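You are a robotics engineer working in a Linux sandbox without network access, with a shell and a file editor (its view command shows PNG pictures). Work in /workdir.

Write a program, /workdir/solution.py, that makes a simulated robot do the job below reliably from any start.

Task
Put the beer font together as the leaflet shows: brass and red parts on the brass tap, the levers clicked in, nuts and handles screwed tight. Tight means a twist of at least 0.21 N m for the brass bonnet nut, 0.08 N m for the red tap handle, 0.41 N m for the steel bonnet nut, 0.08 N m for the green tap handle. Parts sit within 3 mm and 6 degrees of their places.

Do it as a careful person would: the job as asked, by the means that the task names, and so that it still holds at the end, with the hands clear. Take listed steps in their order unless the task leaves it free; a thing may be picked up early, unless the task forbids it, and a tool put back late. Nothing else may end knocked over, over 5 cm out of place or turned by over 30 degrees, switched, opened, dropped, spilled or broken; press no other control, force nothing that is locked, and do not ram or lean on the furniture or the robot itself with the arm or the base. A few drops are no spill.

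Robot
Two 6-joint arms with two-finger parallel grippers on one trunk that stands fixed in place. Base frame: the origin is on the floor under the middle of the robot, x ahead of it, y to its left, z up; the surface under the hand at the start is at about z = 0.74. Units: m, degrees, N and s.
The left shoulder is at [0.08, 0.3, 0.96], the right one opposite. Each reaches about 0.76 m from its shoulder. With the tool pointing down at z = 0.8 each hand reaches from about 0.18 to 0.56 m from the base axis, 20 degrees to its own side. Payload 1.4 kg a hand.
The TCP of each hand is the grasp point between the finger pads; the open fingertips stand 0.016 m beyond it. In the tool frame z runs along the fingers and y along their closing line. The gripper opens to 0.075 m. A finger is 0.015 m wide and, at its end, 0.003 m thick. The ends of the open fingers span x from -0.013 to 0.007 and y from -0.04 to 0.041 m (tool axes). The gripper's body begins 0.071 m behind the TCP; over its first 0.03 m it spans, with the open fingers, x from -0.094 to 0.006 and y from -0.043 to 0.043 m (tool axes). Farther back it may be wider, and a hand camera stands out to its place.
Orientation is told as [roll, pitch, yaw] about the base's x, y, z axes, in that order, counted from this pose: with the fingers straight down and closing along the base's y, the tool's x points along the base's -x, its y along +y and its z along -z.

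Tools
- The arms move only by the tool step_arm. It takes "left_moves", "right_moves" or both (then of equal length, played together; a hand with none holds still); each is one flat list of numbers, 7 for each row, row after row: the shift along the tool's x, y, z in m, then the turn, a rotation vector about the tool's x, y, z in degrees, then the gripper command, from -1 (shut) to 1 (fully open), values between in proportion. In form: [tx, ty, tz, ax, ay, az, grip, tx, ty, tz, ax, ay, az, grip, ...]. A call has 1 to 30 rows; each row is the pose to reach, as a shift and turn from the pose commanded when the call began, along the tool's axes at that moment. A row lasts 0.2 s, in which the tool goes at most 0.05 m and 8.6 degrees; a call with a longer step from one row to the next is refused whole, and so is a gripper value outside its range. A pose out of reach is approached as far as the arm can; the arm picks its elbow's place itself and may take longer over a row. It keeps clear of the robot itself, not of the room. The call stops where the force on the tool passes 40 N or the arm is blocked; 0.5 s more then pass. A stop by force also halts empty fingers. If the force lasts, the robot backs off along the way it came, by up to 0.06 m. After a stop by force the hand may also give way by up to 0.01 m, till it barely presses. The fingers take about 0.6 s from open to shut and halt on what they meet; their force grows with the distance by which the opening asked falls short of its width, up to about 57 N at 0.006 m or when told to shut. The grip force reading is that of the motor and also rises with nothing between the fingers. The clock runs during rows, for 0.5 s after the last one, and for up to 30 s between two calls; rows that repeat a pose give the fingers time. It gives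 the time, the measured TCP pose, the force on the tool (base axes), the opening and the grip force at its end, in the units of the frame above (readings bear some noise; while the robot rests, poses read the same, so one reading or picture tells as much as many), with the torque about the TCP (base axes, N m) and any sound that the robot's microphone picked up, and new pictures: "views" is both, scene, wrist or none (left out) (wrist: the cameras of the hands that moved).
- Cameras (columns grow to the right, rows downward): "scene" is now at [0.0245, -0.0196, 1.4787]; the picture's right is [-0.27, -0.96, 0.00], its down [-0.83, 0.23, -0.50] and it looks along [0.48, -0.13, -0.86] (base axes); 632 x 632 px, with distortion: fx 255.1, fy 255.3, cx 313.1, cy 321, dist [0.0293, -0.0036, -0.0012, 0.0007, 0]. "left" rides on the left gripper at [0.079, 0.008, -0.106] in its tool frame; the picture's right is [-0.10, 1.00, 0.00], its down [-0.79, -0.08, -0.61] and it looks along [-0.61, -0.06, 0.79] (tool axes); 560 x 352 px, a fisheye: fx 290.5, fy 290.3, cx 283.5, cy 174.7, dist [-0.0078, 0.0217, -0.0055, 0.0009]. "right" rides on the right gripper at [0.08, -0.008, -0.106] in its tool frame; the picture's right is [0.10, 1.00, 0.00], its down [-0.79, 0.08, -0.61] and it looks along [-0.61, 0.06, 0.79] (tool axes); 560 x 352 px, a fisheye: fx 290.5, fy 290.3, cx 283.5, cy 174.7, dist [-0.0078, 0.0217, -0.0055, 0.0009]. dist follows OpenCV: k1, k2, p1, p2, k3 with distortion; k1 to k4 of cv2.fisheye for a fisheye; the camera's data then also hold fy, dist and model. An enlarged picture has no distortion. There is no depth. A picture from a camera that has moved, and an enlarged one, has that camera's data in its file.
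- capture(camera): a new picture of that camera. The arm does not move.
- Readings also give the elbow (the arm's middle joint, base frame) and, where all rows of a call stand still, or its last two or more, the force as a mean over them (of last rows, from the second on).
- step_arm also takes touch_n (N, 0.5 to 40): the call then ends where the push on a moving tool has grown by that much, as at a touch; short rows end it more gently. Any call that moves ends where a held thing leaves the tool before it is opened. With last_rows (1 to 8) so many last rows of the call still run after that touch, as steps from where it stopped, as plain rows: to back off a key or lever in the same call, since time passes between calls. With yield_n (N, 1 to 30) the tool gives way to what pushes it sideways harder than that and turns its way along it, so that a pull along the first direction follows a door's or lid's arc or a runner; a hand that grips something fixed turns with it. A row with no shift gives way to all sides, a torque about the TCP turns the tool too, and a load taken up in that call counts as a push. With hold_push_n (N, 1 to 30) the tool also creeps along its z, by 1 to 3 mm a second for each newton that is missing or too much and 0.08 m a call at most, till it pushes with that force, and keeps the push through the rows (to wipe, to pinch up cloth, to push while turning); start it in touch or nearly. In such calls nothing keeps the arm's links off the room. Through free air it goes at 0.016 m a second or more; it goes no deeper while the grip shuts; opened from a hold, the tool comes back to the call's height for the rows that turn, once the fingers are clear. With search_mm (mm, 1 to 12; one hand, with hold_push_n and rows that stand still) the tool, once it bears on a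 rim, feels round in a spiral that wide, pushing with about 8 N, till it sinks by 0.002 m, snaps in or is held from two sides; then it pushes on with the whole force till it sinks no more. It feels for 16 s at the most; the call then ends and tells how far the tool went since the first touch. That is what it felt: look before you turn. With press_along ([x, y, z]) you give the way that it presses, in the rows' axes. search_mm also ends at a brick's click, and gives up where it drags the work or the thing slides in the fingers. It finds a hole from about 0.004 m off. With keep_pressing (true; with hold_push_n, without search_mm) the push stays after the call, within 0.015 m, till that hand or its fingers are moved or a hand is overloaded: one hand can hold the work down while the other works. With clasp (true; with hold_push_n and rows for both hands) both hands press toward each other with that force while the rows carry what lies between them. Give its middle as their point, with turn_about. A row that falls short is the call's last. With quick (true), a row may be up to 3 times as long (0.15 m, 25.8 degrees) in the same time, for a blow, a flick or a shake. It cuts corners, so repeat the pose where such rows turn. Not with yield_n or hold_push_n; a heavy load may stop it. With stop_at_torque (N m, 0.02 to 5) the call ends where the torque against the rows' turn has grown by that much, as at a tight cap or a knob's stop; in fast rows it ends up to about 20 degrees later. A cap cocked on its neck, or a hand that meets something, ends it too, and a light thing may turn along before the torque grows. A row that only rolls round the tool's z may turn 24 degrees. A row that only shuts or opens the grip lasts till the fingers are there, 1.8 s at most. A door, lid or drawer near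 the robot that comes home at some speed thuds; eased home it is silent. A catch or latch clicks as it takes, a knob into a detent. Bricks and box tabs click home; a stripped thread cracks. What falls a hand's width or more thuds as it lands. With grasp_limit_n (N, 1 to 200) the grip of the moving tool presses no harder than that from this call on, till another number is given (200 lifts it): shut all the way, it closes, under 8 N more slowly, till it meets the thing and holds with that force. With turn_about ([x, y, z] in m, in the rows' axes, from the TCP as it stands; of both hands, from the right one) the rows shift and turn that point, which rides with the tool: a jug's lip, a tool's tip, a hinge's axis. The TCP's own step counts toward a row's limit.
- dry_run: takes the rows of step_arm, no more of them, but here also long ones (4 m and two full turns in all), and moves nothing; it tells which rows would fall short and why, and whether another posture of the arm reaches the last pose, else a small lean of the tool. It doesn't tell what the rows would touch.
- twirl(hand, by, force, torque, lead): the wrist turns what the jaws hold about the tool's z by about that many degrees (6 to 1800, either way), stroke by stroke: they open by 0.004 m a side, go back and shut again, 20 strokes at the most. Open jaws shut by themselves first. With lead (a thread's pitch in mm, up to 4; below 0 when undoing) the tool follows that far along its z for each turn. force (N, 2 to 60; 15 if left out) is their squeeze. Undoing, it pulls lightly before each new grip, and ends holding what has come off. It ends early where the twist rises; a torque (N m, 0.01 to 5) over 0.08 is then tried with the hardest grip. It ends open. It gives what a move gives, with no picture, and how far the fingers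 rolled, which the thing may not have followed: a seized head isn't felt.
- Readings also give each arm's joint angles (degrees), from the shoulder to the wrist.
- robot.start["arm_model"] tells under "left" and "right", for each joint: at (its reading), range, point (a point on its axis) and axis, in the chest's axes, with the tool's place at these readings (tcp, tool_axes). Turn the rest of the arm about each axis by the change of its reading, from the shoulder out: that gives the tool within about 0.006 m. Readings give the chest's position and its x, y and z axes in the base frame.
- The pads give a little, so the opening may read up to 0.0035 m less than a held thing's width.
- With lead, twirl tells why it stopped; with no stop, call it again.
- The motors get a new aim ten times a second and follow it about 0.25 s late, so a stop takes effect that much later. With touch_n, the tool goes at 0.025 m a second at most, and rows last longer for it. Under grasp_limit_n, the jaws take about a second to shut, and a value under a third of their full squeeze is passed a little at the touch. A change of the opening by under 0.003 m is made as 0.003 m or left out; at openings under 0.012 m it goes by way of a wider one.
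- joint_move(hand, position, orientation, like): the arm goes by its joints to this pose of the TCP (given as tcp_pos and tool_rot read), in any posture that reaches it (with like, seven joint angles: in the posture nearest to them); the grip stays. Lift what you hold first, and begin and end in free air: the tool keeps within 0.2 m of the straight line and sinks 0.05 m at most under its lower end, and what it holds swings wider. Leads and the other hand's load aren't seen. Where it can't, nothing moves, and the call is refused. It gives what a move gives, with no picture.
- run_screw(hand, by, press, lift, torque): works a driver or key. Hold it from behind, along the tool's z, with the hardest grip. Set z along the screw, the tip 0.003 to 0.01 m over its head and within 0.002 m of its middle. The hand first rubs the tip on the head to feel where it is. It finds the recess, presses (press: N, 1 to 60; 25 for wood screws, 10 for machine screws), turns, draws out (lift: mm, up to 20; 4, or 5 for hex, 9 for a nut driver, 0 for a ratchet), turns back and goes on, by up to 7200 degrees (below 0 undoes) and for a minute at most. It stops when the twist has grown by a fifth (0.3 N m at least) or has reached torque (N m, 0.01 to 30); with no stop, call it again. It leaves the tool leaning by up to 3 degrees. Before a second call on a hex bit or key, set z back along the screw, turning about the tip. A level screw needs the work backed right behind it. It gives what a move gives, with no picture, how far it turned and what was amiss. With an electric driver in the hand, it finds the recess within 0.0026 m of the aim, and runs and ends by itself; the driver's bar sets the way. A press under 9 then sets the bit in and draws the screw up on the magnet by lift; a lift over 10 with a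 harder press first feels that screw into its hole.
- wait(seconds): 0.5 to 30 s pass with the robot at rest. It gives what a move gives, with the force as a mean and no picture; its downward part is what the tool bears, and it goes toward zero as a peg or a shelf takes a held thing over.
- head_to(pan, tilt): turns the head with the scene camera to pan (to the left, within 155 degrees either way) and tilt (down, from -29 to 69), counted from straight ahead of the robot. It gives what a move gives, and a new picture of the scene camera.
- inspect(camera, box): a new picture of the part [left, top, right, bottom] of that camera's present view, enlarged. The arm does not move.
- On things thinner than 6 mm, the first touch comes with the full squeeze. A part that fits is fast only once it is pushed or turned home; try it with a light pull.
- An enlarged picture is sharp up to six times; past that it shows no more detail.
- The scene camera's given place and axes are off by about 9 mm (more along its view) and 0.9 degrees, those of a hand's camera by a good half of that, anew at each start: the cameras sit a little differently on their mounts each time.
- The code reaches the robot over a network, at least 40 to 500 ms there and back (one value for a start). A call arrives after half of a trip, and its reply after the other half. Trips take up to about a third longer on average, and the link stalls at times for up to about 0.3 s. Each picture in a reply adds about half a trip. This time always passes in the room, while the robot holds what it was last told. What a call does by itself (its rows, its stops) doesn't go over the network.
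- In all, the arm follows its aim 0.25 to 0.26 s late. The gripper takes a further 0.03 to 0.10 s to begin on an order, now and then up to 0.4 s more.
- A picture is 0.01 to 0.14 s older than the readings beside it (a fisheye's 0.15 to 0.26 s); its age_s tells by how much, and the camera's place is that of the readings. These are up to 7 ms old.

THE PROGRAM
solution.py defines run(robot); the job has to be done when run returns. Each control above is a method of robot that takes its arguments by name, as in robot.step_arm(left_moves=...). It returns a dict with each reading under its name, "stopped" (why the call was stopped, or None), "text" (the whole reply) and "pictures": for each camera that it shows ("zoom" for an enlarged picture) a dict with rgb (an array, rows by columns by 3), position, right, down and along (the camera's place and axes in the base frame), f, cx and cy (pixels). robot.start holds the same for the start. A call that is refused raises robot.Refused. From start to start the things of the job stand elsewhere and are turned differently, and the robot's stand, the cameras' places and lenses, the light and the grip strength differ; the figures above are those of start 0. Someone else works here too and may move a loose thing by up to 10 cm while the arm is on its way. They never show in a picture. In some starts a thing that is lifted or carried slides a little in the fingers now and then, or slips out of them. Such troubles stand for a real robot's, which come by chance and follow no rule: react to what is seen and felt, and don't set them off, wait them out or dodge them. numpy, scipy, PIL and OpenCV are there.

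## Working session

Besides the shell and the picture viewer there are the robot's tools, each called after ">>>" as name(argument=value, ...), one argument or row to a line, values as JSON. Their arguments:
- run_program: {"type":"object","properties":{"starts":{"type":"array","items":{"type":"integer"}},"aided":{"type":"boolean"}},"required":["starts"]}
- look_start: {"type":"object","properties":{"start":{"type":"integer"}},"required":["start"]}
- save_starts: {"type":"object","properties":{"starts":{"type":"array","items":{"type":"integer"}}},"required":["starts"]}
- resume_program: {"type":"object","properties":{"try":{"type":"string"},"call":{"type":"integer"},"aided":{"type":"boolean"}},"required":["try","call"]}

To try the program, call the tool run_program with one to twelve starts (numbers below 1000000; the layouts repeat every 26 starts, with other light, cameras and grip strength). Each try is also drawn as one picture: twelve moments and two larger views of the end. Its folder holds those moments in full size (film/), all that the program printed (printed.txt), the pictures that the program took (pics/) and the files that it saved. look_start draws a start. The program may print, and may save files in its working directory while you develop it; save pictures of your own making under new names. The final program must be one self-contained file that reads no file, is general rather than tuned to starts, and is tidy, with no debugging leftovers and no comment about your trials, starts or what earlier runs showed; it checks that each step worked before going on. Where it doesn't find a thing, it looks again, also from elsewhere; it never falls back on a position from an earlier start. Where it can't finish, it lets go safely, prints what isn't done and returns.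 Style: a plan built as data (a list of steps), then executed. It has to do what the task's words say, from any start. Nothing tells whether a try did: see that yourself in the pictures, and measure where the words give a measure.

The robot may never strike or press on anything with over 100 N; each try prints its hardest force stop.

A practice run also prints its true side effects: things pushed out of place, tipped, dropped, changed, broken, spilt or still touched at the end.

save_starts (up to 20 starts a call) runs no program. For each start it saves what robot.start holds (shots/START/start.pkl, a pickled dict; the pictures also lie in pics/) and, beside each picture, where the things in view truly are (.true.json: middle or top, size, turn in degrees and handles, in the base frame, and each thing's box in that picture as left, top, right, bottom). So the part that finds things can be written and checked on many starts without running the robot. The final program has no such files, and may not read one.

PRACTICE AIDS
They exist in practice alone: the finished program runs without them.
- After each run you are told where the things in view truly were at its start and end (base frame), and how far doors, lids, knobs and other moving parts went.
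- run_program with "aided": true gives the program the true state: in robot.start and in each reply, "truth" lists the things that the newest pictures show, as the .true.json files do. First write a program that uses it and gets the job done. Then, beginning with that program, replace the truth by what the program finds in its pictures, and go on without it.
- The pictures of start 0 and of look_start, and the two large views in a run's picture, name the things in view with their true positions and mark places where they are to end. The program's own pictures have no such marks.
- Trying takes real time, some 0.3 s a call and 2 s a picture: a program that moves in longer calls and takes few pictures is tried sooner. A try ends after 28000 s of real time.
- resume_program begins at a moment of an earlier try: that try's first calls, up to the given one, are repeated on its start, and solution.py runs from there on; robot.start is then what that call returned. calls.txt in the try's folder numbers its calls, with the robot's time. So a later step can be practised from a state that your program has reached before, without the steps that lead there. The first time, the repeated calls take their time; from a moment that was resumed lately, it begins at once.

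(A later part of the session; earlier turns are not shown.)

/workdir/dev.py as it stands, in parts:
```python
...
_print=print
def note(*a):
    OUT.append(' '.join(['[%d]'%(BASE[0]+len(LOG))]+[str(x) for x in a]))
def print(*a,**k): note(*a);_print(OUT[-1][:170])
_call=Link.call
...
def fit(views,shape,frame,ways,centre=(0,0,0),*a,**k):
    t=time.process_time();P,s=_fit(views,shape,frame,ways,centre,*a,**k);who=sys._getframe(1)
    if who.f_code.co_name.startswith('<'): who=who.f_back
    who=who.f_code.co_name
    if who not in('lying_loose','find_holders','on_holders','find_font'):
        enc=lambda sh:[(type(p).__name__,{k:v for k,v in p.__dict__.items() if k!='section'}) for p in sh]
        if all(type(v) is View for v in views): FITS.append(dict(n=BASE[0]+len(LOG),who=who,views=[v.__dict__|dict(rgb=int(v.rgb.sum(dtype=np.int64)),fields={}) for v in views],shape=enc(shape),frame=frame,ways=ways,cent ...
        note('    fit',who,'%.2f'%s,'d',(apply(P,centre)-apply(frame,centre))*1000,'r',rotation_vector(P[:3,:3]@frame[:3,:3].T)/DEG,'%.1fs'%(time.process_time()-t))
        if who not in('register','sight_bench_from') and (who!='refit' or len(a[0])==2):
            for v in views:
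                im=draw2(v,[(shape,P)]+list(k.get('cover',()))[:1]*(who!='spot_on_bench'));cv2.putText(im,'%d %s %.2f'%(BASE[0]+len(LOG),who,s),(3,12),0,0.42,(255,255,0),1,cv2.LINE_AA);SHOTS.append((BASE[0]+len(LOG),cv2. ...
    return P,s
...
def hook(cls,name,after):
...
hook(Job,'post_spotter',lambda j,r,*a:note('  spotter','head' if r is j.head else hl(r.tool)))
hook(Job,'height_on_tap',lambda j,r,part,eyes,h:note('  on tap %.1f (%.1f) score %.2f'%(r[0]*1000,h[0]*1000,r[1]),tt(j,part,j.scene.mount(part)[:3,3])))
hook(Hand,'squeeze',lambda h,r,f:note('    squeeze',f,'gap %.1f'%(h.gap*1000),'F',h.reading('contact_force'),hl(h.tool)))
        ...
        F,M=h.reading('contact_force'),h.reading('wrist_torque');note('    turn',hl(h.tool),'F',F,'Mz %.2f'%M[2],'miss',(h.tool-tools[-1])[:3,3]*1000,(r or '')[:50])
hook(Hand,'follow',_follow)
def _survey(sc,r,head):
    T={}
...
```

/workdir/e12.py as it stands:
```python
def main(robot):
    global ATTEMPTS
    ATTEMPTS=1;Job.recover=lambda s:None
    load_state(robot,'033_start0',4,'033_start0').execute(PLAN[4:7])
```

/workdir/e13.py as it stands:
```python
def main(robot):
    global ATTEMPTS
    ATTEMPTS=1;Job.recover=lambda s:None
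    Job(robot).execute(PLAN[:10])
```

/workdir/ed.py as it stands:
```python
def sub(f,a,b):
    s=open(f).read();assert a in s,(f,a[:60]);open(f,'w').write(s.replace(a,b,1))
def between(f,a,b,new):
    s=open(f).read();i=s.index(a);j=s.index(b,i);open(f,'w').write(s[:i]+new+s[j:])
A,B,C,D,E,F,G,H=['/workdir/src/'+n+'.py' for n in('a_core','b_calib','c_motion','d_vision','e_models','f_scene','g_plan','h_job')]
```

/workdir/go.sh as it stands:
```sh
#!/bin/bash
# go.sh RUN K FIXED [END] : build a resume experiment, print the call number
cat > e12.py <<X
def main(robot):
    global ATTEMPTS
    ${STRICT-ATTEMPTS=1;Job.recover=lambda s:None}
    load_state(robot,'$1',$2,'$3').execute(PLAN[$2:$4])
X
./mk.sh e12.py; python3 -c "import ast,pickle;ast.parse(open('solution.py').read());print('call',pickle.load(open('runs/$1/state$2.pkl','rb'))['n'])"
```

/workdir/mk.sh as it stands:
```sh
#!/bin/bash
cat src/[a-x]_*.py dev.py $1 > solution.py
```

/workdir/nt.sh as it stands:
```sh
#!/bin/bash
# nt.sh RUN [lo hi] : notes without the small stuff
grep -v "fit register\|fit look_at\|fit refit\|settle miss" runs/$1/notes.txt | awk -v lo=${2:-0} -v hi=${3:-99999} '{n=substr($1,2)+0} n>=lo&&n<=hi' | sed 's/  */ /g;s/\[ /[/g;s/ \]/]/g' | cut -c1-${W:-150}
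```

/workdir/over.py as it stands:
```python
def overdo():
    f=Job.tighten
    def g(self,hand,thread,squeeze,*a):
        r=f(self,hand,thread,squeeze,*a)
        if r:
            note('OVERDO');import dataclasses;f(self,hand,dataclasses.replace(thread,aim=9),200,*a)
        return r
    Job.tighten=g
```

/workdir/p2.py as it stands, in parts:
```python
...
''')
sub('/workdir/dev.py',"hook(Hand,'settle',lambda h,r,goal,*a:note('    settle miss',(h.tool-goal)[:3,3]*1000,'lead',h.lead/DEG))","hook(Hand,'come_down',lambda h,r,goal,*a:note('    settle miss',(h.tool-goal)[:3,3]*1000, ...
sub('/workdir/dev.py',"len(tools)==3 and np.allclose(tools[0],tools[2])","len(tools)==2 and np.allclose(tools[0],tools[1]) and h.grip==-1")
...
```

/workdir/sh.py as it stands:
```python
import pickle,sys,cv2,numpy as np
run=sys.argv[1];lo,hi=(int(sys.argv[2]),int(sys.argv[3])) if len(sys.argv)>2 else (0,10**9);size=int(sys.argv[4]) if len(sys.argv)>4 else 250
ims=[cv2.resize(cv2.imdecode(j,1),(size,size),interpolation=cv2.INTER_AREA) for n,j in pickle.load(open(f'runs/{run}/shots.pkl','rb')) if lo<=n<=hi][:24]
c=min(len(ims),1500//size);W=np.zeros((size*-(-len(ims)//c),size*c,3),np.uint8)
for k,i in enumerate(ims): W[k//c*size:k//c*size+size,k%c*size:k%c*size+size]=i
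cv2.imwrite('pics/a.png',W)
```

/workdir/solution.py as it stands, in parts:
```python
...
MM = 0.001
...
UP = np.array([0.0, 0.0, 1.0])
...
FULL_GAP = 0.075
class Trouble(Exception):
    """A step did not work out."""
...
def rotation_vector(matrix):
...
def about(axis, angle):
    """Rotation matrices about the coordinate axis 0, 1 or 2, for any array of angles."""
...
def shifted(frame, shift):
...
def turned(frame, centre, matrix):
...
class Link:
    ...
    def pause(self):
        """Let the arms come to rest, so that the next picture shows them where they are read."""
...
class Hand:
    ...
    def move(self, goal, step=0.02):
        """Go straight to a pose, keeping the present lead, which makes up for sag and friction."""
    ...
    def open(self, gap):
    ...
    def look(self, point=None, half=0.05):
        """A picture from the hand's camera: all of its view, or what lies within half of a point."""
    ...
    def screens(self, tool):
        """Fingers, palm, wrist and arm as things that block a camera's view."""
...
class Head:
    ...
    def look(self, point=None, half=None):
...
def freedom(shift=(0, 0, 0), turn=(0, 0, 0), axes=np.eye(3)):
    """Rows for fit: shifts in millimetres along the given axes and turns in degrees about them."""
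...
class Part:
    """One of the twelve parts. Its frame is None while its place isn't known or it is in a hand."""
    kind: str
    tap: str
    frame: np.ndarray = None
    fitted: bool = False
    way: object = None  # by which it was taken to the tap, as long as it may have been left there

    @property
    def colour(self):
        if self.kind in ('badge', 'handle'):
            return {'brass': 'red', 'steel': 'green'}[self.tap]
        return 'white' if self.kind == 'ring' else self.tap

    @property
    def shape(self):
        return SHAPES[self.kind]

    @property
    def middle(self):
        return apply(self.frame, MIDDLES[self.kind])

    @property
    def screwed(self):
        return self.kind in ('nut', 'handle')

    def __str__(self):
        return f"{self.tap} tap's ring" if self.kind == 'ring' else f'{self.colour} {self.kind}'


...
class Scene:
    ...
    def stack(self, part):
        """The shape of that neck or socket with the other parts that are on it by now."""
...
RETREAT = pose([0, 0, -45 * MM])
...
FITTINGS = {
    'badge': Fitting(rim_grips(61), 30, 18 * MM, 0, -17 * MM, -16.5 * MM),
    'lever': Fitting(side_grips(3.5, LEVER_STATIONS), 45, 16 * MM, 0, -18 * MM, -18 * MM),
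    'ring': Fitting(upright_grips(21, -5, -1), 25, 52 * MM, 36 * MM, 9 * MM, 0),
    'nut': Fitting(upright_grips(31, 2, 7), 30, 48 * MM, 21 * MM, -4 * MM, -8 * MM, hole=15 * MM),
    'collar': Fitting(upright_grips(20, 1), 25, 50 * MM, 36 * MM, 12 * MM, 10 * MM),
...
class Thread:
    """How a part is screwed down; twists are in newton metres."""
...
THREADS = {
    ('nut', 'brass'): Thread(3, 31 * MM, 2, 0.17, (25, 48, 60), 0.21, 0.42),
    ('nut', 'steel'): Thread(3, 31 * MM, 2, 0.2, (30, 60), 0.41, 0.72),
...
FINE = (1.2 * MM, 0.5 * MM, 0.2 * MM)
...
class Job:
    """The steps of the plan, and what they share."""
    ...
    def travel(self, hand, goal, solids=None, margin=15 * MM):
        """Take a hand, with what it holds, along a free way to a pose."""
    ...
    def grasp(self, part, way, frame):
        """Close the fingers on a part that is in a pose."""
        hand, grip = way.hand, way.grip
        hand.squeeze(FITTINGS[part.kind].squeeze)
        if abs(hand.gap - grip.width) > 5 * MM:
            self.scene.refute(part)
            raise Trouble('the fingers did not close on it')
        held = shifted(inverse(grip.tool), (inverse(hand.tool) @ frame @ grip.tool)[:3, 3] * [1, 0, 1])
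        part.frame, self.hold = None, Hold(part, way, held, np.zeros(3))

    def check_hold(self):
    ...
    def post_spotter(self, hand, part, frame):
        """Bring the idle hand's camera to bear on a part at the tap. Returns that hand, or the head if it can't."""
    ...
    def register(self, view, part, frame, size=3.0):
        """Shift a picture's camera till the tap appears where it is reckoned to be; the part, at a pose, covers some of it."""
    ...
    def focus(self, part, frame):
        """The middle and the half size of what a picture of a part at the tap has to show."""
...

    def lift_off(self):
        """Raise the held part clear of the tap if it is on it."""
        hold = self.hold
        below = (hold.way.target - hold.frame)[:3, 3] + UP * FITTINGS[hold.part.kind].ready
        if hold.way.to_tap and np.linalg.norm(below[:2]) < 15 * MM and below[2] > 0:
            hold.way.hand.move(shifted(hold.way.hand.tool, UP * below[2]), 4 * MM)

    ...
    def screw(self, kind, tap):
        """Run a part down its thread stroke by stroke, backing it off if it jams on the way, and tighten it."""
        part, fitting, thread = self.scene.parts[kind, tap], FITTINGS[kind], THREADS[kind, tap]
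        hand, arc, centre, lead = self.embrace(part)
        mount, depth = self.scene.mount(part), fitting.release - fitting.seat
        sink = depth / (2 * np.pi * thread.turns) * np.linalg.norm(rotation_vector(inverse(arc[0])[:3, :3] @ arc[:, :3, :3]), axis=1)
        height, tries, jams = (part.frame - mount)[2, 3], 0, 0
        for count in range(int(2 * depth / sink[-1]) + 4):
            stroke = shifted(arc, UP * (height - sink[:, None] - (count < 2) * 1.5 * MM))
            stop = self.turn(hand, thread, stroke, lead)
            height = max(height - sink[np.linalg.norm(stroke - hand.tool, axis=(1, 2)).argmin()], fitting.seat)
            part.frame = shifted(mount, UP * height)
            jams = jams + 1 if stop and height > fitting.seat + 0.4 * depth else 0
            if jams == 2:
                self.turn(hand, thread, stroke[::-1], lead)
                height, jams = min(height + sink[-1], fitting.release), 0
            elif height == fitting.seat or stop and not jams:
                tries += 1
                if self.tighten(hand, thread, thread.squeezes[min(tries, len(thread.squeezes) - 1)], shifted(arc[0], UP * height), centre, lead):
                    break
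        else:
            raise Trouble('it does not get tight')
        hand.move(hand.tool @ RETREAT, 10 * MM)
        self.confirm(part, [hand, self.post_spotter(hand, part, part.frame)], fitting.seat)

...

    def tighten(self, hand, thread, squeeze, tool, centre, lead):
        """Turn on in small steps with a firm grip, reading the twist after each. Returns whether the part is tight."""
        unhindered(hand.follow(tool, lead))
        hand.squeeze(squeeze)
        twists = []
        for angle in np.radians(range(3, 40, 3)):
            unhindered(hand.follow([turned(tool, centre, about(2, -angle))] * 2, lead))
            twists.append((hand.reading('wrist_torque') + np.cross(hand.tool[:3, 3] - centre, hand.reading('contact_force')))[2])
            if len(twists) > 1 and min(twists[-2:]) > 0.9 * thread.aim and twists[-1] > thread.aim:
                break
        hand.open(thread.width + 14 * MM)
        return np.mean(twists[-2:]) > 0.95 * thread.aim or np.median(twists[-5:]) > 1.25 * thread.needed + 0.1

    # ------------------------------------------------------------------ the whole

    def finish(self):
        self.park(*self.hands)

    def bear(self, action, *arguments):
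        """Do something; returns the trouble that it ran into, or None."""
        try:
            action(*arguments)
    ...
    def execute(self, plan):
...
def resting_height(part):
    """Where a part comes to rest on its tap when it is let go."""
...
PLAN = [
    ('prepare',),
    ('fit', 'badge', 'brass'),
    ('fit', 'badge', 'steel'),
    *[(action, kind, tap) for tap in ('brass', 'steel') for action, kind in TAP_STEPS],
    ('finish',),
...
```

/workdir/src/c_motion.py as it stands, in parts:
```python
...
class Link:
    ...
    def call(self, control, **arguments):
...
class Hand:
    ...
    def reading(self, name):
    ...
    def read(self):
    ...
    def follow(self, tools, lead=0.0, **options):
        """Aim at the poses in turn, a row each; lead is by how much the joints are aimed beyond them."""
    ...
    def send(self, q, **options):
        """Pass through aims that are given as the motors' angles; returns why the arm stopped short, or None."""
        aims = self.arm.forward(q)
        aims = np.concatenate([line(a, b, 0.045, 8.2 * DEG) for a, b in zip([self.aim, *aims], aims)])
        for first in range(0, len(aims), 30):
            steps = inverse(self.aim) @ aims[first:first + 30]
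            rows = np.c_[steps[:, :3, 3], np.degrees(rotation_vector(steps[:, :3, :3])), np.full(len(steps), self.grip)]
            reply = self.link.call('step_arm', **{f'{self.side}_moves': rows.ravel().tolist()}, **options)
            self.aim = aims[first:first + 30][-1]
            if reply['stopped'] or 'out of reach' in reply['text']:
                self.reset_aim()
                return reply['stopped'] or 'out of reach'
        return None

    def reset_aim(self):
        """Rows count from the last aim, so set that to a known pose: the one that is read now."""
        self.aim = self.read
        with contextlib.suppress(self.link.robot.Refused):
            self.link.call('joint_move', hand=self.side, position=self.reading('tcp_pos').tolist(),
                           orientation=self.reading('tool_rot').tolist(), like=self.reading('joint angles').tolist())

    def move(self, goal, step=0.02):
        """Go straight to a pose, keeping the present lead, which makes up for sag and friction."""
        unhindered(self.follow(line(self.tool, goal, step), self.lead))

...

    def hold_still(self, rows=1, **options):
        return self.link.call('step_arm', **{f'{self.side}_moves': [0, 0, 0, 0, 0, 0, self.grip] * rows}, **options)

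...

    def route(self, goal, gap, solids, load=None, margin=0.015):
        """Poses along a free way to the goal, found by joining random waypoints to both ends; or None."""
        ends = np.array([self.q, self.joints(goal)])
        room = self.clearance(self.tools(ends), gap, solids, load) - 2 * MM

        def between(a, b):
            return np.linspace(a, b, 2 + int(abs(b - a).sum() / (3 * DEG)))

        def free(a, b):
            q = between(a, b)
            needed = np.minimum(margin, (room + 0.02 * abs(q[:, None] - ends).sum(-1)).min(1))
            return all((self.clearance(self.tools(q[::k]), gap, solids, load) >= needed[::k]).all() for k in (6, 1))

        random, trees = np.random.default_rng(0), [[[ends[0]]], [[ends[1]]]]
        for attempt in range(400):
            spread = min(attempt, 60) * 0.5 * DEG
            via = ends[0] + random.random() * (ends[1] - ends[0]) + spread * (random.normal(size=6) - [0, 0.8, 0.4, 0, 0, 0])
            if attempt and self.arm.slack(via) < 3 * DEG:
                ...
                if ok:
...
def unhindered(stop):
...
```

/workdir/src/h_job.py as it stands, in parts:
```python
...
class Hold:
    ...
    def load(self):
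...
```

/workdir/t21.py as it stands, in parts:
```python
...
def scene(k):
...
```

>>> resume_program(
  try="033_start0",
  call=271,
  aided=true,
)

```text
start 0: the program ran to its end; ended at 421 s after 37 calls; force stops 0; side effects: none; picture: runs/035_start0/film.png
truly, at the start (base frame, m): white bearing ring middle [0.328, 0.184, 0.767], turned 79.0 degrees; brass collar middle [0.313, 0.025, 0.745], turned 40.0 degrees; red beer badge middle [0.432, 0.171, 0.797], turned -86.0 degrees; white bearing ring middle [0.42, -0.368, 0.767], turned 93.0 degrees; steel collar middle [0.272, -0.469, 0.745], turned -36.0 degrees; green beer badge middle [0.509, -0.449, 0.797], turned -93.0 degrees; brass tap lever middle [0.538, 0.062, 0.746], turned 10.0 degrees; brass bonnet nut middle [0.346, 0.3, 0.749], turned -43.0 degrees; red tap handle middle [0.535, 0.22, 0.752], turned 13.0 degrees; steel tap lever middle [0.326, -0.475, 0.746], turned -112.0 degrees; steel bonnet nut middle [0.305, -0.027, 0.749], turned -13.0 degrees; green tap handle middle [0.355, -0.199, 0.752], turned -176.0 degrees; steel parts holder middle [0.42, -0.373, 0.757], turned -87.0 degrees; red badge holder middle [0.43, 0.2, 0.755], turned -86.0 degrees; brass parts holder middle [0.327, 0.179, 0.757], turned -101.0 degrees; green badge holder middle [0.511, -0.419, 0.755], turned -93.0 degrees
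truly, at the end (base frame, m): white bearing ring middle [0.478, -0.028, 0.978], turned 68.0 degrees; brass collar middle [0.313, 0.025, 0.745], turned 40.0 degrees; red beer badge middle [0.562, -0.028, 1.017], turned -91.0 degrees; white bearing ring middle [0.42, -0.368, 0.767], turned 93.0 degrees; steel collar middle [0.272, -0.469, 0.745], turned -36.0 degrees; green beer badge middle [0.562, -0.152, 1.017], turned -90.0 degrees; brass tap lever middle [0.478, -0.028, 0.985], turned 94.0 degrees; brass bonnet nut middle [0.346, 0.3, 0.749], turned -43.0 degrees; red tap handle middle [0.535, 0.22, 0.752], turned 13.0 degrees; steel tap lever middle [0.326, -0.475, 0.746], turned -112.0 degrees; steel bonnet nut middle [0.305, -0.027, 0.749], turned -13.0 degrees; green tap handle middle [0.355, -0.199, 0.752], turned -176.0 degrees; red badge holder middle [0.43, 0.2, 0.755], turned -86.0 degrees; brass parts holder middle [0.327, 0.179, 0.757], turned -101.0 degrees; steel parts holder middle [0.42, -0.373, 0.757], turned -87.0 degrees
[308] fit the brass tap's ring: it is not seen in its place
Traceback (most recent call last):
  File "solution.py", line 2266, in run
    try: main(robot)
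         ~~~~^^^^^^^
  File "solution.py", line 2273, in main
    load_state(robot,'033_start0',4,'033_start0').execute(PLAN[4:7])
    ~~~~~~~~~~~~~~~~~~~~~~~~~~~~~~~~~~~~~~~~~~~~~~~~~~~~~^^^^^^^^^^^
  File "solution.py", line 2125, in execute
    self.recover(self.attempt == ATTEMPTS - 1)
    ~~~~~~~~~~~~^^^^^^^^^^^^^^^^^^^^^^^^^^^^^^
TypeError: main.<locals>.<lambda>() takes 1 positional argument but 2 were given
```

```bash
cd /workdir && sed -i 's/lambda s:None/lambda *s:None/' go.sh e13.py; cat runs/035_start0/notes.txt | sed 's/  */ /g' | grep -v "fit refit" | cut -c1-170 | head -40; python3 sh.py 035_start0 296 310 330
```

```text
[271] STEP 4 fit the brass tap's ring clock 367.4 cpu 1
[271] way brass tap's ring right tap m 0.68 w 21 at [331.7 187.8 767.5] take head 30 lean 40 side 0 leave head 20 lean 40 side 0
[275] settle miss [-0.3 -1.2 2.2] lead [-0.1 0.6 -0.6 0.2 -0.5 -0.4]
[277] fit spot_on_bench 0.44 d [1.4 3.5 1.1] r [0. 0. 0.] 0.2s
[278] settle miss [ 0.4 0.6 -1.3] lead [-0.1 0.1 0. -0.2 -0.4 -0.3]
[280] squeeze 25 gap 20.9 F [ 1.1 0.1 -0.1] head 30 lean 40 side 0
[283] settle miss [-0.2 -0.7 -0.6] lead [ 0. -0.2 0.4 -0.5 -0.1 -0.3]
[284] spotter head -60 lean 90 side -0
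[287] fit register 0.47 d [-0.1 -0.5 -0.4] r [0. 0. 0.] 0.2s
[287] fit register 0.50 d [ 0.3 0.1 -0.3] r [0. 0. 0.] 0.1s
[287] seen [-2.3 -0.2 53.8] tilt [ 1.3 -1.4] err [-1.7 -0.1 0.9] F [0.8 0.4 0.2] gap 20.9 true [0.475, -0.028, 1.032] yaw 68.0 tilt 2
[288] settle miss [-0.3 -0.7 -1. ] lead [-0.1 0.1 -0.5 0.1 -0.6 -0.5]
[291] fit register 0.35 d [ 0. -0.7 -0.3] r [0. 0. 0.] 0.2s
[291] fit register 0.48 d [ 0.3 0.2 -0.2] r [0. 0. 0.] 0.2s
[291] seen [-0.8 -0.2 38.7] tilt [-0.4 0. ] err [-2.2 0.4 1.3] F [1. 1.7 0.3] gap 20.9 true [0.477, -0.028, 1.017] yaw 68.0 tilt 0
[292] settle miss [ 0. -0.1 -0.2] lead [ 0.1 -0.2 0.1 -0.4 -0.1 -0.3]
[295] fit register 0.32 d [ 0.1 -0.1 0. ] r [0. 0. 0.] 0.2s
[295] fit register 0.50 d [ 0.5 0.2 -0.2] r [0. 0. 0.] 0.2s
[295] seen [-0.1 -0. 39.9] tilt [-0.1 0.5] err [-2.3 0.5 1.3] F [1. 0.6 0. ] gap 20.9 true [0.477, -0.028, 1.018] yaw 68.0 tilt 1
[299] fit register 0.29 d [-0. 0.2 0.1] r [0. 0. 0.] 0.2s
[299] fit register 0.48 d [ 0.3 0.1 -0.2] r [0. 0. 0.] 0.2s
[299] seen [-0.3 -0.4 31. ] tilt [-0.1 0.6] err [-2.3 0.3 1.2] F [0.7 1.7 0.8] gap 20.9 true [0.477, -0.028, 1.009] yaw 68.0 tilt 1
[303] fit register 0.36 d [-0.4 0.8 -0.2] r [0. 0. 0.] 0.2s
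[303] fit register 0.49 d [ 0.4 0.1 -0.2] r [0. 0. 0.] 0.1s
[303] seen [ 0.1 -0.3 9.1] tilt [ 0.6 -0.1] err [-2. -0.5 1.5] F [1.1 0.4 0. ] gap 20.9 true [0.478, -0.028, 0.987] yaw 68.0 tilt 1
[307] fit register 0.47 d [-0.5 0.7 -0.4] r [0. 0. 0.] 0.2s
[308] fit register 0.52 d [ 0.7 0.4 -0.2] r [0. 0. 0.] 0.2s
[308] fit height_on_tap 0.34 d [ 0.2 -0.5 -4.4] r [-0.7 0.3 -0. ] 0.2s
[308] on tap -4.4 (0.0) score 0.34 true [0.478, -0.028, 0.978] yaw 68.0 tilt 0
[308] fit the brass tap's ring: it is not seen in its place
[308] Traceback (most recent call last):
 File "solution.py", line 2266, in run
 try: main(robot)
 ~~~~^^^^^^^
 File "solution.py", line 2273, in main
 load_state(robot,'033_start0',4,'033_start0').execute(PLAN[4:7])
 ~~~~~~~~~~~~~~~~~~~~~~~~~~~~~~~~~~~~~~~~~~~~~~~~~~~~~^^^^^^^^^^^
 File "solution.py", line 2125, in execute
 self.recover(self.attempt == ATTEMPTS - 1)
 ~~~~~~~~~~~~^^^^^^^^^^^^^^^^^^^^^^^^^^^^^^
```

View /workdir/pics/a.png

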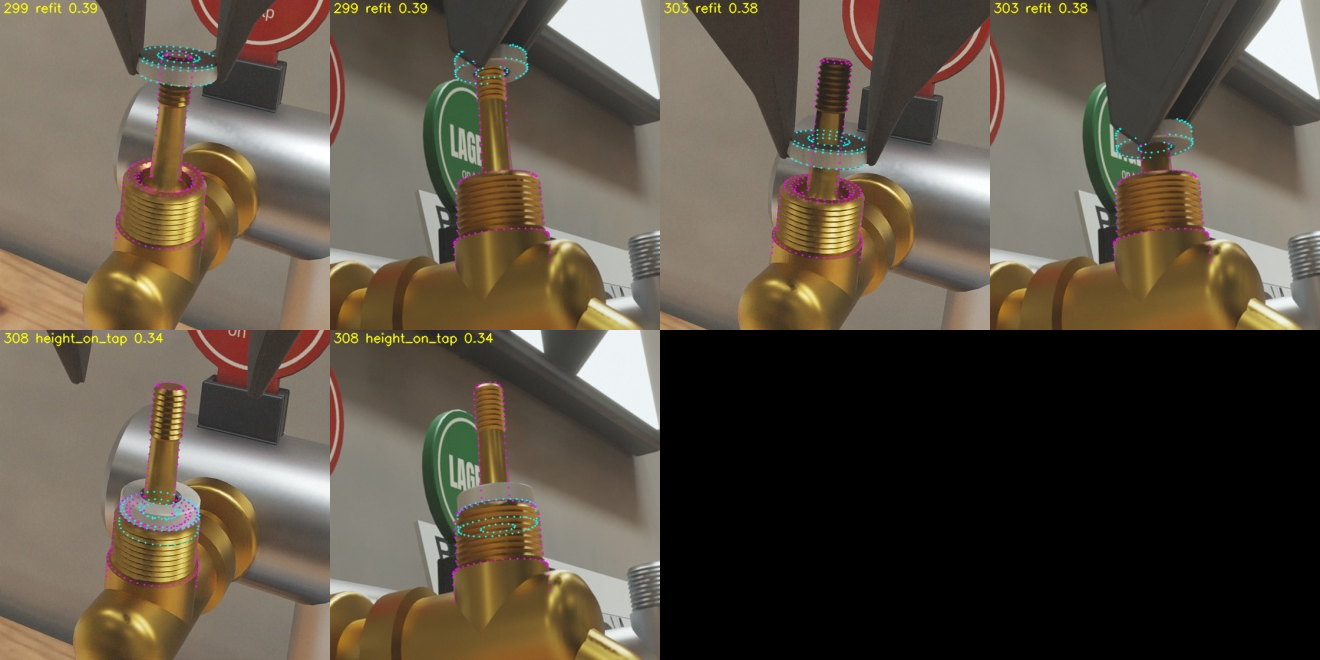

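```bash
cd /workdir && cat > p4.py <<'X'
from ed import *
sub(F,"way: object = None  # by which it was taken to the tap, as long as it may have been left there","way: object = None  # by which it was taken to the tap, till it has been seen in its place there")
between(H,"        self.hold = None\n        hand.move(hand.tool @ RETREAT, 10 * MM)","    def lift_off(",'''        part.frame, part.fitted, self.hold = shifted(target, UP * resting_height(part)), True, None
        hand.move(hand.tool @ RETREAT, 10 * MM)
        self.confirm(part, [hand, spotter], resting_height(part))

    def height_on_tap(self, part, eyes, lowest, highest):
        """How high a part is seen on its tap, and how well it fits the pictures there."""
        mount, views, fits = self.scene.mount(part), [], []
        self.link.pause()
        for eye in eyes:
            views.append(eye.look(*self.focus(part, shifted(mount, UP * highest))))
            views[-1].screens += [screen for hand in self.hands if hand is not eye for screen in hand.screens(hand.tool)]
            self.register(views[-1], part, shifted(mount, UP * lowest))
        for height in np.arange(lowest, highest, 2 * MM):
            ways = freedom((0.4, 0.4, 0.5), (1.5, 1.5, 0))
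            fits.append(fit(views, part.shape, shifted(mount, UP * height), ways, blurs=FINE[1:], cover=[(self.scene.stack(part), mount)]))
        found, score = max(fits, key=lambda item: item[1] + 0.04 * (item is fits[0]))
        return (found - mount)[2, 3], score

    def confirm(self, part, eyes, height):
        seen, score = self.height_on_tap(part, eyes, height, height + 9 * MM)
        if score < 0.15 or seen > height + 2 * MM:
            raise Trouble('it is not seen in its place')
        part.way = None

    def look_on_tap(self, part):
        """After a mishap at the tap, see whether the part is on it. If it may not be home, take hold of it again."""
        way, fitting, rest = part.way, FITTINGS[part.kind], resting_height(part)
        hand, tool = way.hand, way.target @ way.grip.tool
        hand.open(way.grip.width + 16 * MM)
        self.travel(hand, shifted(tool, UP * fitting.entry) @ RETREAT)
        eyes = [hand, self.post_spotter(hand, part, shifted(way.target, UP * rest))]
        height, score = self.height_on_tap(part, eyes, rest, fitting.entry + 3 * MM)
        if score > 0.36 or part.fitted:
            part.frame = shifted(way.target, UP * height)
            part.fitted = height < rest + 2 * MM and (part.fitted or part.kind != 'lever')
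            if not part.fitted:
                hand.move(shifted(tool, UP * height) @ RETREAT)
                hand.move(shifted(tool, UP * height), 10 * MM)
                self.grasp(part, way, part.frame)
                self.lift_off()
        part.way = None

''')
sub('/workdir/dev.py',"lambda j,r,part,eyes,h:note(","lambda j,r,part,eyes,h,*a:note(")
sub('/workdir/dev.py',"h[0]*1000","h*1000")
sub('/workdir/dev.py',"if who not in('register','sight_bench_from') and","if who not in('register','sight_bench_from') and (who!='height_on_tap' or not sys._getframe(1).f_locals['fits']) and")
sub('/workdir/nt.sh','fit refit\\|','fit refit\\|fit height\\|')
X
python3 p4.py; ./go.sh 033_start0 4 033_start0 7; cat over.py >> solution.py; echo "overdo()" >> solution.py
```

```text
call 271
```

>>> resume_program(
  try="033_start0",
  call=271,
  aided=true,
)

```text
start 0: the program ran to its end; ended at 674 s after 170 calls; force stops 0; side effects: none; picture: runs/036_start0/film.png
truly, at the start (base frame, m): white bearing ring middle [0.328, 0.184, 0.767], turned 79.0 degrees; brass collar middle [0.313, 0.025, 0.745], turned 40.0 degrees; red beer badge middle [0.432, 0.171, 0.797], turned -86.0 degrees; white bearing ring middle [0.42, -0.368, 0.767], turned 93.0 degrees; steel collar middle [0.272, -0.469, 0.745], turned -36.0 degrees; green beer badge middle [0.509, -0.449, 0.797], turned -93.0 degrees; brass tap lever middle [0.538, 0.062, 0.746], turned 10.0 degrees; brass bonnet nut middle [0.346, 0.3, 0.749], turned -43.0 degrees; red tap handle middle [0.535, 0.22, 0.752], turned 13.0 degrees; steel tap lever middle [0.326, -0.475, 0.746], turned -112.0 degrees; steel bonnet nut middle [0.305, -0.027, 0.749], turned -13.0 degrees; green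 tap handle middle [0.355, -0.199, 0.752], turned -176.0 degrees; steel parts holder middle [0.42, -0.373, 0.757], turned -87.0 degrees; red badge holder middle [0.43, 0.2, 0.755], turned -86.0 degrees; brass parts holder middle [0.327, 0.179, 0.757], turned -101.0 degrees; green badge holder middle [0.511, -0.419, 0.755], turned -93.0 degrees
truly, at the end (base frame, m): brass collar middle [0.313, 0.025, 0.745], turned 40.0 degrees; red beer badge middle [0.562, -0.028, 1.017], turned -91.0 degrees; white bearing ring middle [0.42, -0.368, 0.767], turned 93.0 degrees; steel collar middle [0.272, -0.469, 0.745], turned -36.0 degrees; green beer badge middle [0.562, -0.152, 1.017], turned -90.0 degrees; brass tap lever middle [0.478, -0.028, 0.985], turned 94.0 degrees; brass bonnet nut middle [0.478, -0.028, 0.977], turned -19.0 degrees; red tap handle middle [0.535, 0.22, 0.752], turned 13.0 degrees; steel tap lever middle [0.326, -0.475, 0.746], turned -112.0 degrees; steel bonnet nut middle [0.305, -0.027, 0.749], turned -13.0 degrees; green tap handle middle [0.355, -0.199, 0.752], turned -176.0 degrees; red badge holder middle [0.43, 0.2, 0.755], turned -86.0 degrees; brass parts holder middle [0.327, 0.179, 0.757], turned -101.0 degrees; steel parts holder middle [0.42, -0.373, 0.757], turned -87.0 degrees; leaflet middle [0.624, -0.435, 0.888], turned -90.0 degrees; green badge holder middle [0.511, -0.419, 0.755], turned -93.0 degrees
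[441] The beer font is put together.
```

```bash
cd /workdir; cat > yw.py <<'X'
import pickle,sys
# yw.py RUN name lo hi base : true yaw of a part beside the hand's
L=pickle.load(open(f'runs/{sys.argv[1]}/log.pkl','rb'));base=int(sys.argv[5]);o=[]
for i,d in enumerate(L):
    n=i+1+base
    if int(sys.argv[3])<=n<=int(sys.argv[4]):
        s='left' if 'left_tool_rot' in d else 'right';T=[t for t in d.get('truth',[]) if t['name']==sys.argv[2]]
        if T and d[s+'_gripper_force']>5: o.append('%d:%s/%.2f/%s'%(n,d[s+'_tool_rot'][2],d[s+'_wrist_torque'][2],T[0]['yaw']))
print(' '.join(o))
X
W=130 ./nt.sh 036_start0 300 | grep -v "squeeze 25"; python3 yw.py 036_start0 'brass bonnet nut' 350 440 271
```

```text
[303] seen [0.2 -0.5 30.4] tilt [0.2 0.4] err [-2.3 -0.1 1.6] F [1.3 0.5 0.1] gap 20.6 true [0.478, -0.028, 1.009] yaw 69.0 tilt 1
[307] seen [-0.2 -0.5 9.9] tilt [0.6 -0.4] err [-2.6 0.3 1.3] F [1.6 1. -0.7] gap 20.6 true [0.478, -0.028, 0.988] yaw 69.0 tilt 1
[312] on tap -0.0 (0.0) score 0.57 true [0.478, -0.028, 0.978] yaw 69.0 tilt 0
[312] STEP 5 fit the brass nut clock 426.0 cpu 8
[312] way brass nut left tap m 1.11 w 31 at [348.6 304.1 748.1] take head -80 lean 40 side 0 leave head -30 lean 40 side 0
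[317] fit spot_on_bench 0.67 d [0.1 -1.8 0.7] r [0. 0. 0.] 0.2s
[320] squeeze 30 gap 31.2 F [-0.2 -0.3 0.] head -80 lean 40 side 0
[325] spotter head 60 lean 90 side 1
[328] seen [-4.8 -0.5 45.2] tilt [0.9 -1.2] err [-2.8 -1.3 -0.5] F [0.5 -1. 0.] gap 31.0 true [0.473, -0.028, 1.03] yaw 7.0 tilt 1
[332] seen [-0. 1.8 25.3] tilt [-0.1 0.7] err [-3. -1. -0.4] F [1.5 -0.1 0.4] gap 31.0 true [0.478, -0.026, 1.01] yaw 7.0 tilt 1
[336] seen [0.1 -1.4 24.1] tilt [-0.1 -0.2] err [-2.9 -0.9 -0.6] F [1.2 -0.2 1.] gap 31.0 true [0.478, -0.029, 1.009] yaw 7.0 tilt
[340] seen [0.5 -0.8 26.2] tilt [0.1 -0.] err [-2.9 -1.1 -0.2] F [1.5 -1.4 1.] gap 31.0 true [0.478, -0.029, 1.011] yaw 7.0 tilt 0
[344] seen [-0.4 -0.2 25.] tilt [0.5 0.1] err [-3. -0.9 -0.3] F [-0.1 -0.7 -0.2] gap 31.0 true [0.478, -0.028, 1.01] yaw 7.0 tilt 
[348] seen [-0.2 0.8 15.9] tilt [0.1 -0.5] err [-2.7 -0.8 -0.5] F [1.5 -1. 0.6] gap 31.0 true [0.478, -0.027, 1.001] yaw 7.0 tilt 
[352] seen [-3.3 1.6 -3.3] tilt [0.3 0.3] err [-6.1 0.9 -0.6] F [2. -2.9 -1.1] gap 31.2 true [0.478, -0.028, 0.981] yaw 6.0 tilt 0
[357] on tap -3.4 (-4.0) score 0.62 true [0.478, -0.028, 0.981] yaw 5.0 tilt 0
[357] STEP 6 screw the brass nut clock 490.3 cpu 18
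[370] turn head -84 lean 61 side -0 F [-1.6 -1.2 0.] Mz 0.04 miss [-0. -0.1 -2.8] 
[374] turn head -85 lean 62 side 0 F [-0.5 -5.6 0.5] Mz 0.04 miss [0.6 -1.2 -4.1] 
[378] turn head -85 lean 62 side -0 F [-0.2 -3.6 0.2] Mz 0.03 miss [0.4 -1.8 -4.2] 
[382] turn head -85 lean 62 side 0 F [-0.1 -3.4 -0.4] Mz 0.07 miss [0.5 -2.2 -1.9] 
[386] turn head -85 lean 62 side -0 F [-1.7 -3.4 0.6] Mz 0.07 miss [0.5 -2.2 -3.] 
[390] turn head -85 lean 62 side 0 F [-1.6 -2. -0.6] Mz 0.06 miss [0.4 -1.7 -2.1] 
[394] turn head -84 lean 62 side 0 F [2.3 -6.5 0.3] Mz -0.01 miss [0.3 -1.8 -4.4] 
[398] turn head -85 lean 62 side 0 F [-3.1 -0.7 0.] Mz 0.08 miss [0.4 -1.3 -2.] 
[402] turn head -85 lean 61 side 0 F [-1.1 -4.5 -0.5] Mz 0.01 miss [0.3 -0.9 -4.2] 
[406] !! step_arm stopped in row 19 (left hand): the torque grew by the amount asked; the commanded pose is now the measured one
[407] turn head -65 lean 62 side -0 F [-0.4 1.2 -0.6] Mz -0.04 miss [-1.9 -3.3 -2.8] stopped in row 19 (left hand): the torque gre
[410] squeeze 48 gap 30.7 F [-0.6 -0.1 -0.9] head 25 lean 62 side 0
[411] turn head 22 lean 62 side 0 F [1.6 -2.5 1.6] Mz 0.12 miss [1.4 1.4 -1.9] 
[412] turn head 20 lean 62 side 0 F [2.1 -4.1 0.5] Mz 0.26 miss [1.9 2. -1.9] 
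[413] turn head 17 lean 62 side 0 F [-0.7 -0.6 1.3] Mz 0.14 miss [1.9 1.5 -2.5] 
[414] turn head 14 lean 63 side 0 F [2.7 -3.7 0.] Mz 0.19 miss [1.7 1.4 -2.2] 
[415] turn head 11 lean 63 side 0 F [2.5 -3.7 0.1] Mz 0.17 miss [2.1 1.4 -2.3] 
[416] turn head 8 lean 63 side -0 F [1.3 -1.5 -0.6] Mz 0.23 miss [2.1 1.2 -2.4] 
[417] turn head 5 lean 63 side -0 F [2.3 -4.3 -0.2] Mz 0.38 miss [2.3 1.3 -2.4] 
[418] turn head 3 lean 62 side -1 F [1.5 -3.3 0.9] Mz 0.38 miss [2.5 0.9 -2.5] 
[419] turn head -0 lean 62 side -1 F [1.3 -3.4 -0.3] Mz 0.48 miss [3.1 1. -2.6] 
[420] OVERDO
[422] squeeze 200 gap 30.7 F [-0.8 0.4 -0.4] head 25 lean 62 side 0
[423] turn head 23 lean 63 side -0 F [-0.1 -2.8 0.4] Mz 0.27 miss [1.5 1.5 -1.3] 
[424] turn head 21 lean 63 side -1 F [0.8 -1.9 0.1] Mz 0.37 miss [2.6 1.8 -1.1] 
[425] turn head 18 lean 63 side -1 F [0.3 -0.6 -0.3] Mz 0.36 miss [2.6 1.2 -1.2] 
[426] turn head 14 lean 63 side -1 F [1.3 -1.6 0.4] Mz 0.29 miss [1.8 1.2 -1.3] 
[427] turn head 12 lean 63 side -1 F [-0.1 -1.1 -0.2] Mz 0.27 miss [1.4 0.9 -1.5] 
[428] turn head 8 lean 62 side -1 F [1. -4. -0.1] Mz 0.37 miss [1.6 1.3 -1.5] 
[429] turn head 5 lean 63 side -1 F [0.6 -1.9 0.6] Mz 0.23 miss [2.1 0.9 -1.8] 
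[430] turn head 2 lean 63 side -0 F [0.9 -2.6 0.7] Mz 0.25 miss [2.7 0.7 -1.7] 
[431] turn head -0 lean 63 side -1 F [2.4 -3. 0.3] Mz 0.41 miss [3.2 0.7 -1.6] 
[432] turn head -3 lean 63 side -1 F [2.2 -4.3 0.] Mz 0.59 miss [3.6 0.3 -2.] 
[433] turn head -5 lean 63 side -1 F [0.3 -4.1 0.3] Mz 0.69 miss [3.2 0.2 -1.9] 
[434] turn head -9 lean 62 side -1 F [-1.5 -2.5 -0.1] Mz 0.69 miss [2.9 0.2 -2.2] 
[435] turn head -12 lean 63 side -2 F [0.1 -3.8 0.8] Mz 0.71 miss [3.3 -0.1 -2.3] 
[436] !! step_arm left hand out of reach, approached as far as the arm can: row 1 (row 1: the arm can't take that pose from this p
[438] spotter head 80 lean 64 side -0
[441] on tap -8.1 (-8.0) score 0.58 true [0.478, -0.028, 0.977] yaw -19.0 tilt 0
[441] The beer font is put together.
[441] END clock None cpu 21Traceback (most recent call last):
  File "/workdir/yw.py", line 8, in <module>
    if T and d[s+'_gripper_force']>5: o.append('%d:%s/%.2f/%s'%(n,d[s+'_tool_rot'][2],d[s+'_wrist_torque'][2],T[0]['yaw']))
             ~^^^^^^^^^^^^^^^^^^^^
KeyError: 'right_gripper_force'
```

```bash
cd /workdir && sed -i "s/if T and d\[s+'_gripper_force'\]>5/if T and d.get(s+'_gripper_force',0)>5/; s/d\[s+'_wrist_torque'\]\[2\],T/d[s+'_wrist_torque'][2],d[s+'_gripper_force'],T/; s#%d:%s/%.2f/%s#%d:%s/%.2f/%.0f/%s#" yw.py; python3 yw.py 036_start0 'brass bonnet nut' 398 440 271; python3 - <<'X'
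import pickle
L=pickle.load(open('/workdir/runs/036_start0/log.pkl','rb'))
for n in (434,435,436,437): d=L[n-272];print(n,d['call'],d.get('left_joint angles'),d['args'] if n==436 else '')
print([l for l in L[436-272]['text'].split('\n') if 'reach' in l])
X
```

```text
398:-85.2/0.08/21/-155.0 401:25.7/0.00/22/-155.0 402:-85.0/0.01/22/95.0 405:25.3/0.00/22/95.0 406:-65.4/-0.07/22/6.0 407:-65.4/-0.04/22/6.0 410:25.7/0.06/44/6.0 411:23.3/0.12/44/4.0 412:20.8/0.26/44/2.0 413:17.5/0.14/43/-1.0 414:14.9/0.19/44/-4.0 415:12.6/0.17/44/-6.0 416:10.3/0.23/43/-8.0 417:7.8/0.38/44/-10.0 418:5.5/0.38/43/-12.0 419:3.3/0.48/44/-13.0 422:25.5/-0.03/56/-13.0 423:25.3/0.27/57/-14.0 424:23.6/0.37/57/-14.0 425:21.4/0.36/57/-15.0 426:18.1/0.29/57/-16.0 427:15.0/0.27/57/-16.0 428:11.5/0.37/57/-16.0 429:8.1/0.23/56/-16.0 430:4.3/0.25/55/-16.0 431:2.4/0.41/55/-16.0 432:0.9/0.59/55/-17.0 433:-1.4/0.69/56/-17.0 434:-4.4/0.69/56/-18.0 435:-7.2/0.71/57/-18.0
434 step_arm [46.3, 21.0, 0.0, 98.4, 2.7, 122.2, 20.9] 
435 step_arm [45.4, 20.1, 0.0, 100.1, 0.5, 118.9, 18.5] 
436 step_arm [45.5, 20.2, 0.0, 100.1, 0.5, 119.3, 18.6] {'left_moves': [0, 0, 0, 0, 0, 0, 0.19999999999999996, 0, 0, 0, 0, 0, 0, 0.19999999999999996]}
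437 step_arm [49.0, 12.0, 0.0, 106.1, 3.5, 121.9, 20.4] 
["left hand out of reach, approached as far as the arm can: row 1 (row 1: the arm can't take that pose from this posture; short by 0.0 m and 3.0 degrees)"]
```

```bash
cd /workdir && cat > p5.py <<'X'
from ed import *
between(G,"    ('nut', 'brass'): Thread","}\n",'''    ('nut', 'brass'): Thread(3, 31 * MM, 2, 0.17, (25, 50, 70), 0.21, 0.42),
    ('nut', 'steel'): Thread(3, 31 * MM, 2, 0.2, (30, 70), 0.41, 0.7),
    ('handle', 'brass'): Thread(4, 19.5 * MM, 6, 0.14, (25, 35, 50), 0.08, 0.27),
    ('handle', 'steel'): Thread(4, 19.5 * MM, 6, 0.14, (25, 35, 50), 0.08, 0.27),
''')
between(H,"                tries += 1\n","        else:\n            raise Trouble('it does not get tight')",'''                squeeze = thread.squeezes[min(len(twists) + 1, len(thread.squeezes) - 1)]
                twists.append(self.tighten(hand, thread, squeeze, shifted(arc[0], UP * height), centre, lead))
                if twists[-1] > thread.aim or len(twists) > 2 and min(twists[-2:]) > thread.needed + 0.1:
                    break
''')
sub(H,"height, tries, jams = (part.frame - mount)[2, 3], 0, 0","height, twists, jams = (part.frame - mount)[2, 3], [], 0")
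between(H,"    def tighten(","    # ------------------------------------------------------------------ the whole",'''    def tighten(self, hand, thread, squeeze, tool, centre, lead):
        """Turn on in small steps with a firm grip. Returns the greatest twist that was read over two steps running."""
        unhindered(hand.follow(tool, lead))
        hand.squeeze(squeeze)
        before = greatest = 0.0
        for angle in np.radians(range(3, 43, 3)):
            stop = hand.follow([turned(tool, centre, about(2, -angle))] * 2, lead)
            twist = (hand.reading('wrist_torque') + np.cross(hand.tool[:3, 3] - centre, hand.reading('contact_force')))[2]
            before, greatest = twist, max(greatest, min((before + twist) / 2, before + 0.1))
            if stop or greatest > thread.aim:
                break
        hand.open(thread.width + 14 * MM)
        return greatest

''')
between(C,"            rows = np.c_[steps","    def reset_aim(",'''            self.aim = aims[first:first + 30][-1]
            stop = self.step(np.c_[steps[:, :3, 3], np.degrees(rotation_vector(steps[:, :3, :3]))], **options)
            if stop:
                return stop
        return None

    def step(self, moves, **options):
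        """Send rows of shifts and turns with the present grip; returns why the arm stopped short, or None."""
        rows = np.c_[moves, np.full(len(moves), self.grip)]
        reply = self.link.call('step_arm', **{f'{self.side}_moves': rows.ravel().tolist()}, **options)
        stop = reply['stopped'] or 'out of reach' in reply['text'] and 'out of reach'
        if stop:
            self.reset_aim()
        return stop or None

''')
between(C,"    def hold_still(","    def route(",'''    def work_fingers(self, grip, rows, **options):
        """Set the grip while the arm stands still, once more if that call is cut short."""
        self.grip = float(np.clip(grip, -1, 1))
        if self.step(np.zeros((rows, 6)), **options):
            self.step(np.zeros((rows, 6)), **options)

    def open(self, gap):
        self.work_fingers(2 * gap / FULL_GAP - 1, 2)

    def squeeze(self, force):
        self.work_fingers(-1, 3, grasp_limit_n=force)

''')
sub('/workdir/dev.py',"hook(Hand,'follow',_follow)","hook(Hand,'follow',_follow)\nhook(Job,'tighten',lambda j,r,h,*a:note('  tighten %.2f'%r,[(t['name'][-6:],t['yaw']) for t in j.link.readings.get('truth',[]) if t['centre'][2]>0.9 and abs(t['centre'][1]-h.tool[1,3])<0.05 and ('nut' in t['name'] or 'handle' in t['name'])]))")
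sub('/workdir/dev.py',"def print(*a,**k): note(*a);_print(OUT[-1][:170])","def print(*a,**k): note('PRINT',*a);_print(OUT[-1][:110])")
X
python3 p5.py; cat > all.py <<'X'
def main(robot):
    Job(robot).execute(PLAN)
X
./mk.sh all.py; python3 -c "import ast;ast.parse(open('/workdir/solution.py').read())"; grep -n "hold_still" src/*.py dev.py; sed -n '/def send/,/def reset_aim/p' src/c_motion.py
```

```text
    def send(self, q, **options):
        """Pass through aims that are given as the motors' angles; returns why the arm stopped short, or None."""
        aims = self.arm.forward(q)
        aims = np.concatenate([line(a, b, 0.045, 8.2 * DEG) for a, b in zip([self.aim, *aims], aims)])
        for first in range(0, len(aims), 30):
            steps = inverse(self.aim) @ aims[first:first + 30]
            self.aim = aims[first:first + 30][-1]
            stop = self.step(np.c_[steps[:, :3, 3], np.degrees(rotation_vector(steps[:, :3, :3]))], **options)
            if stop:
                return stop
        return None

    def step(self, moves, **options):
        """Send rows of shifts and turns with the present grip; returns why the arm stopped short, or None."""
        rows = np.c_[moves, np.full(len(moves), self.grip)]
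        reply = self.link.call('step_arm', **{f'{self.side}_moves': rows.ravel().tolist()}, **options)
        stop = reply['stopped'] or 'out of reach' in reply['text'] and 'out of reach'
        if stop:
            self.reset_aim()
        return stop or None

    def reset_aim(self):
```

```bash
cd /workdir && python3 - <<'X'
from ed import *
sub(C,'''            self.aim = aims[first:first + 30][-1]
            stop = self.step(np.c_[steps[:, :3, 3], np.degrees(rotation_vector(steps[:, :3, :3]))], **options)
            if stop:
                return stop
''','''            stop = self.step(np.c_[steps[:, :3, 3], np.degrees(rotation_vector(steps[:, :3, :3]))], **options)
            if stop:
                return stop
            self.aim = aims[first:first + 30][-1]
''')
X
./mk.sh all.py; python3 -c "import ast;ast.parse(open('/workdir/solution.py').read())"; df -h . | tail -1; free -g | head -2
```

```text
/dev/vda        252G  2.4G   79G   3% /
               total        used        free      shared  buff/cache   available
Mem:               3           0           3           0           0           3
```

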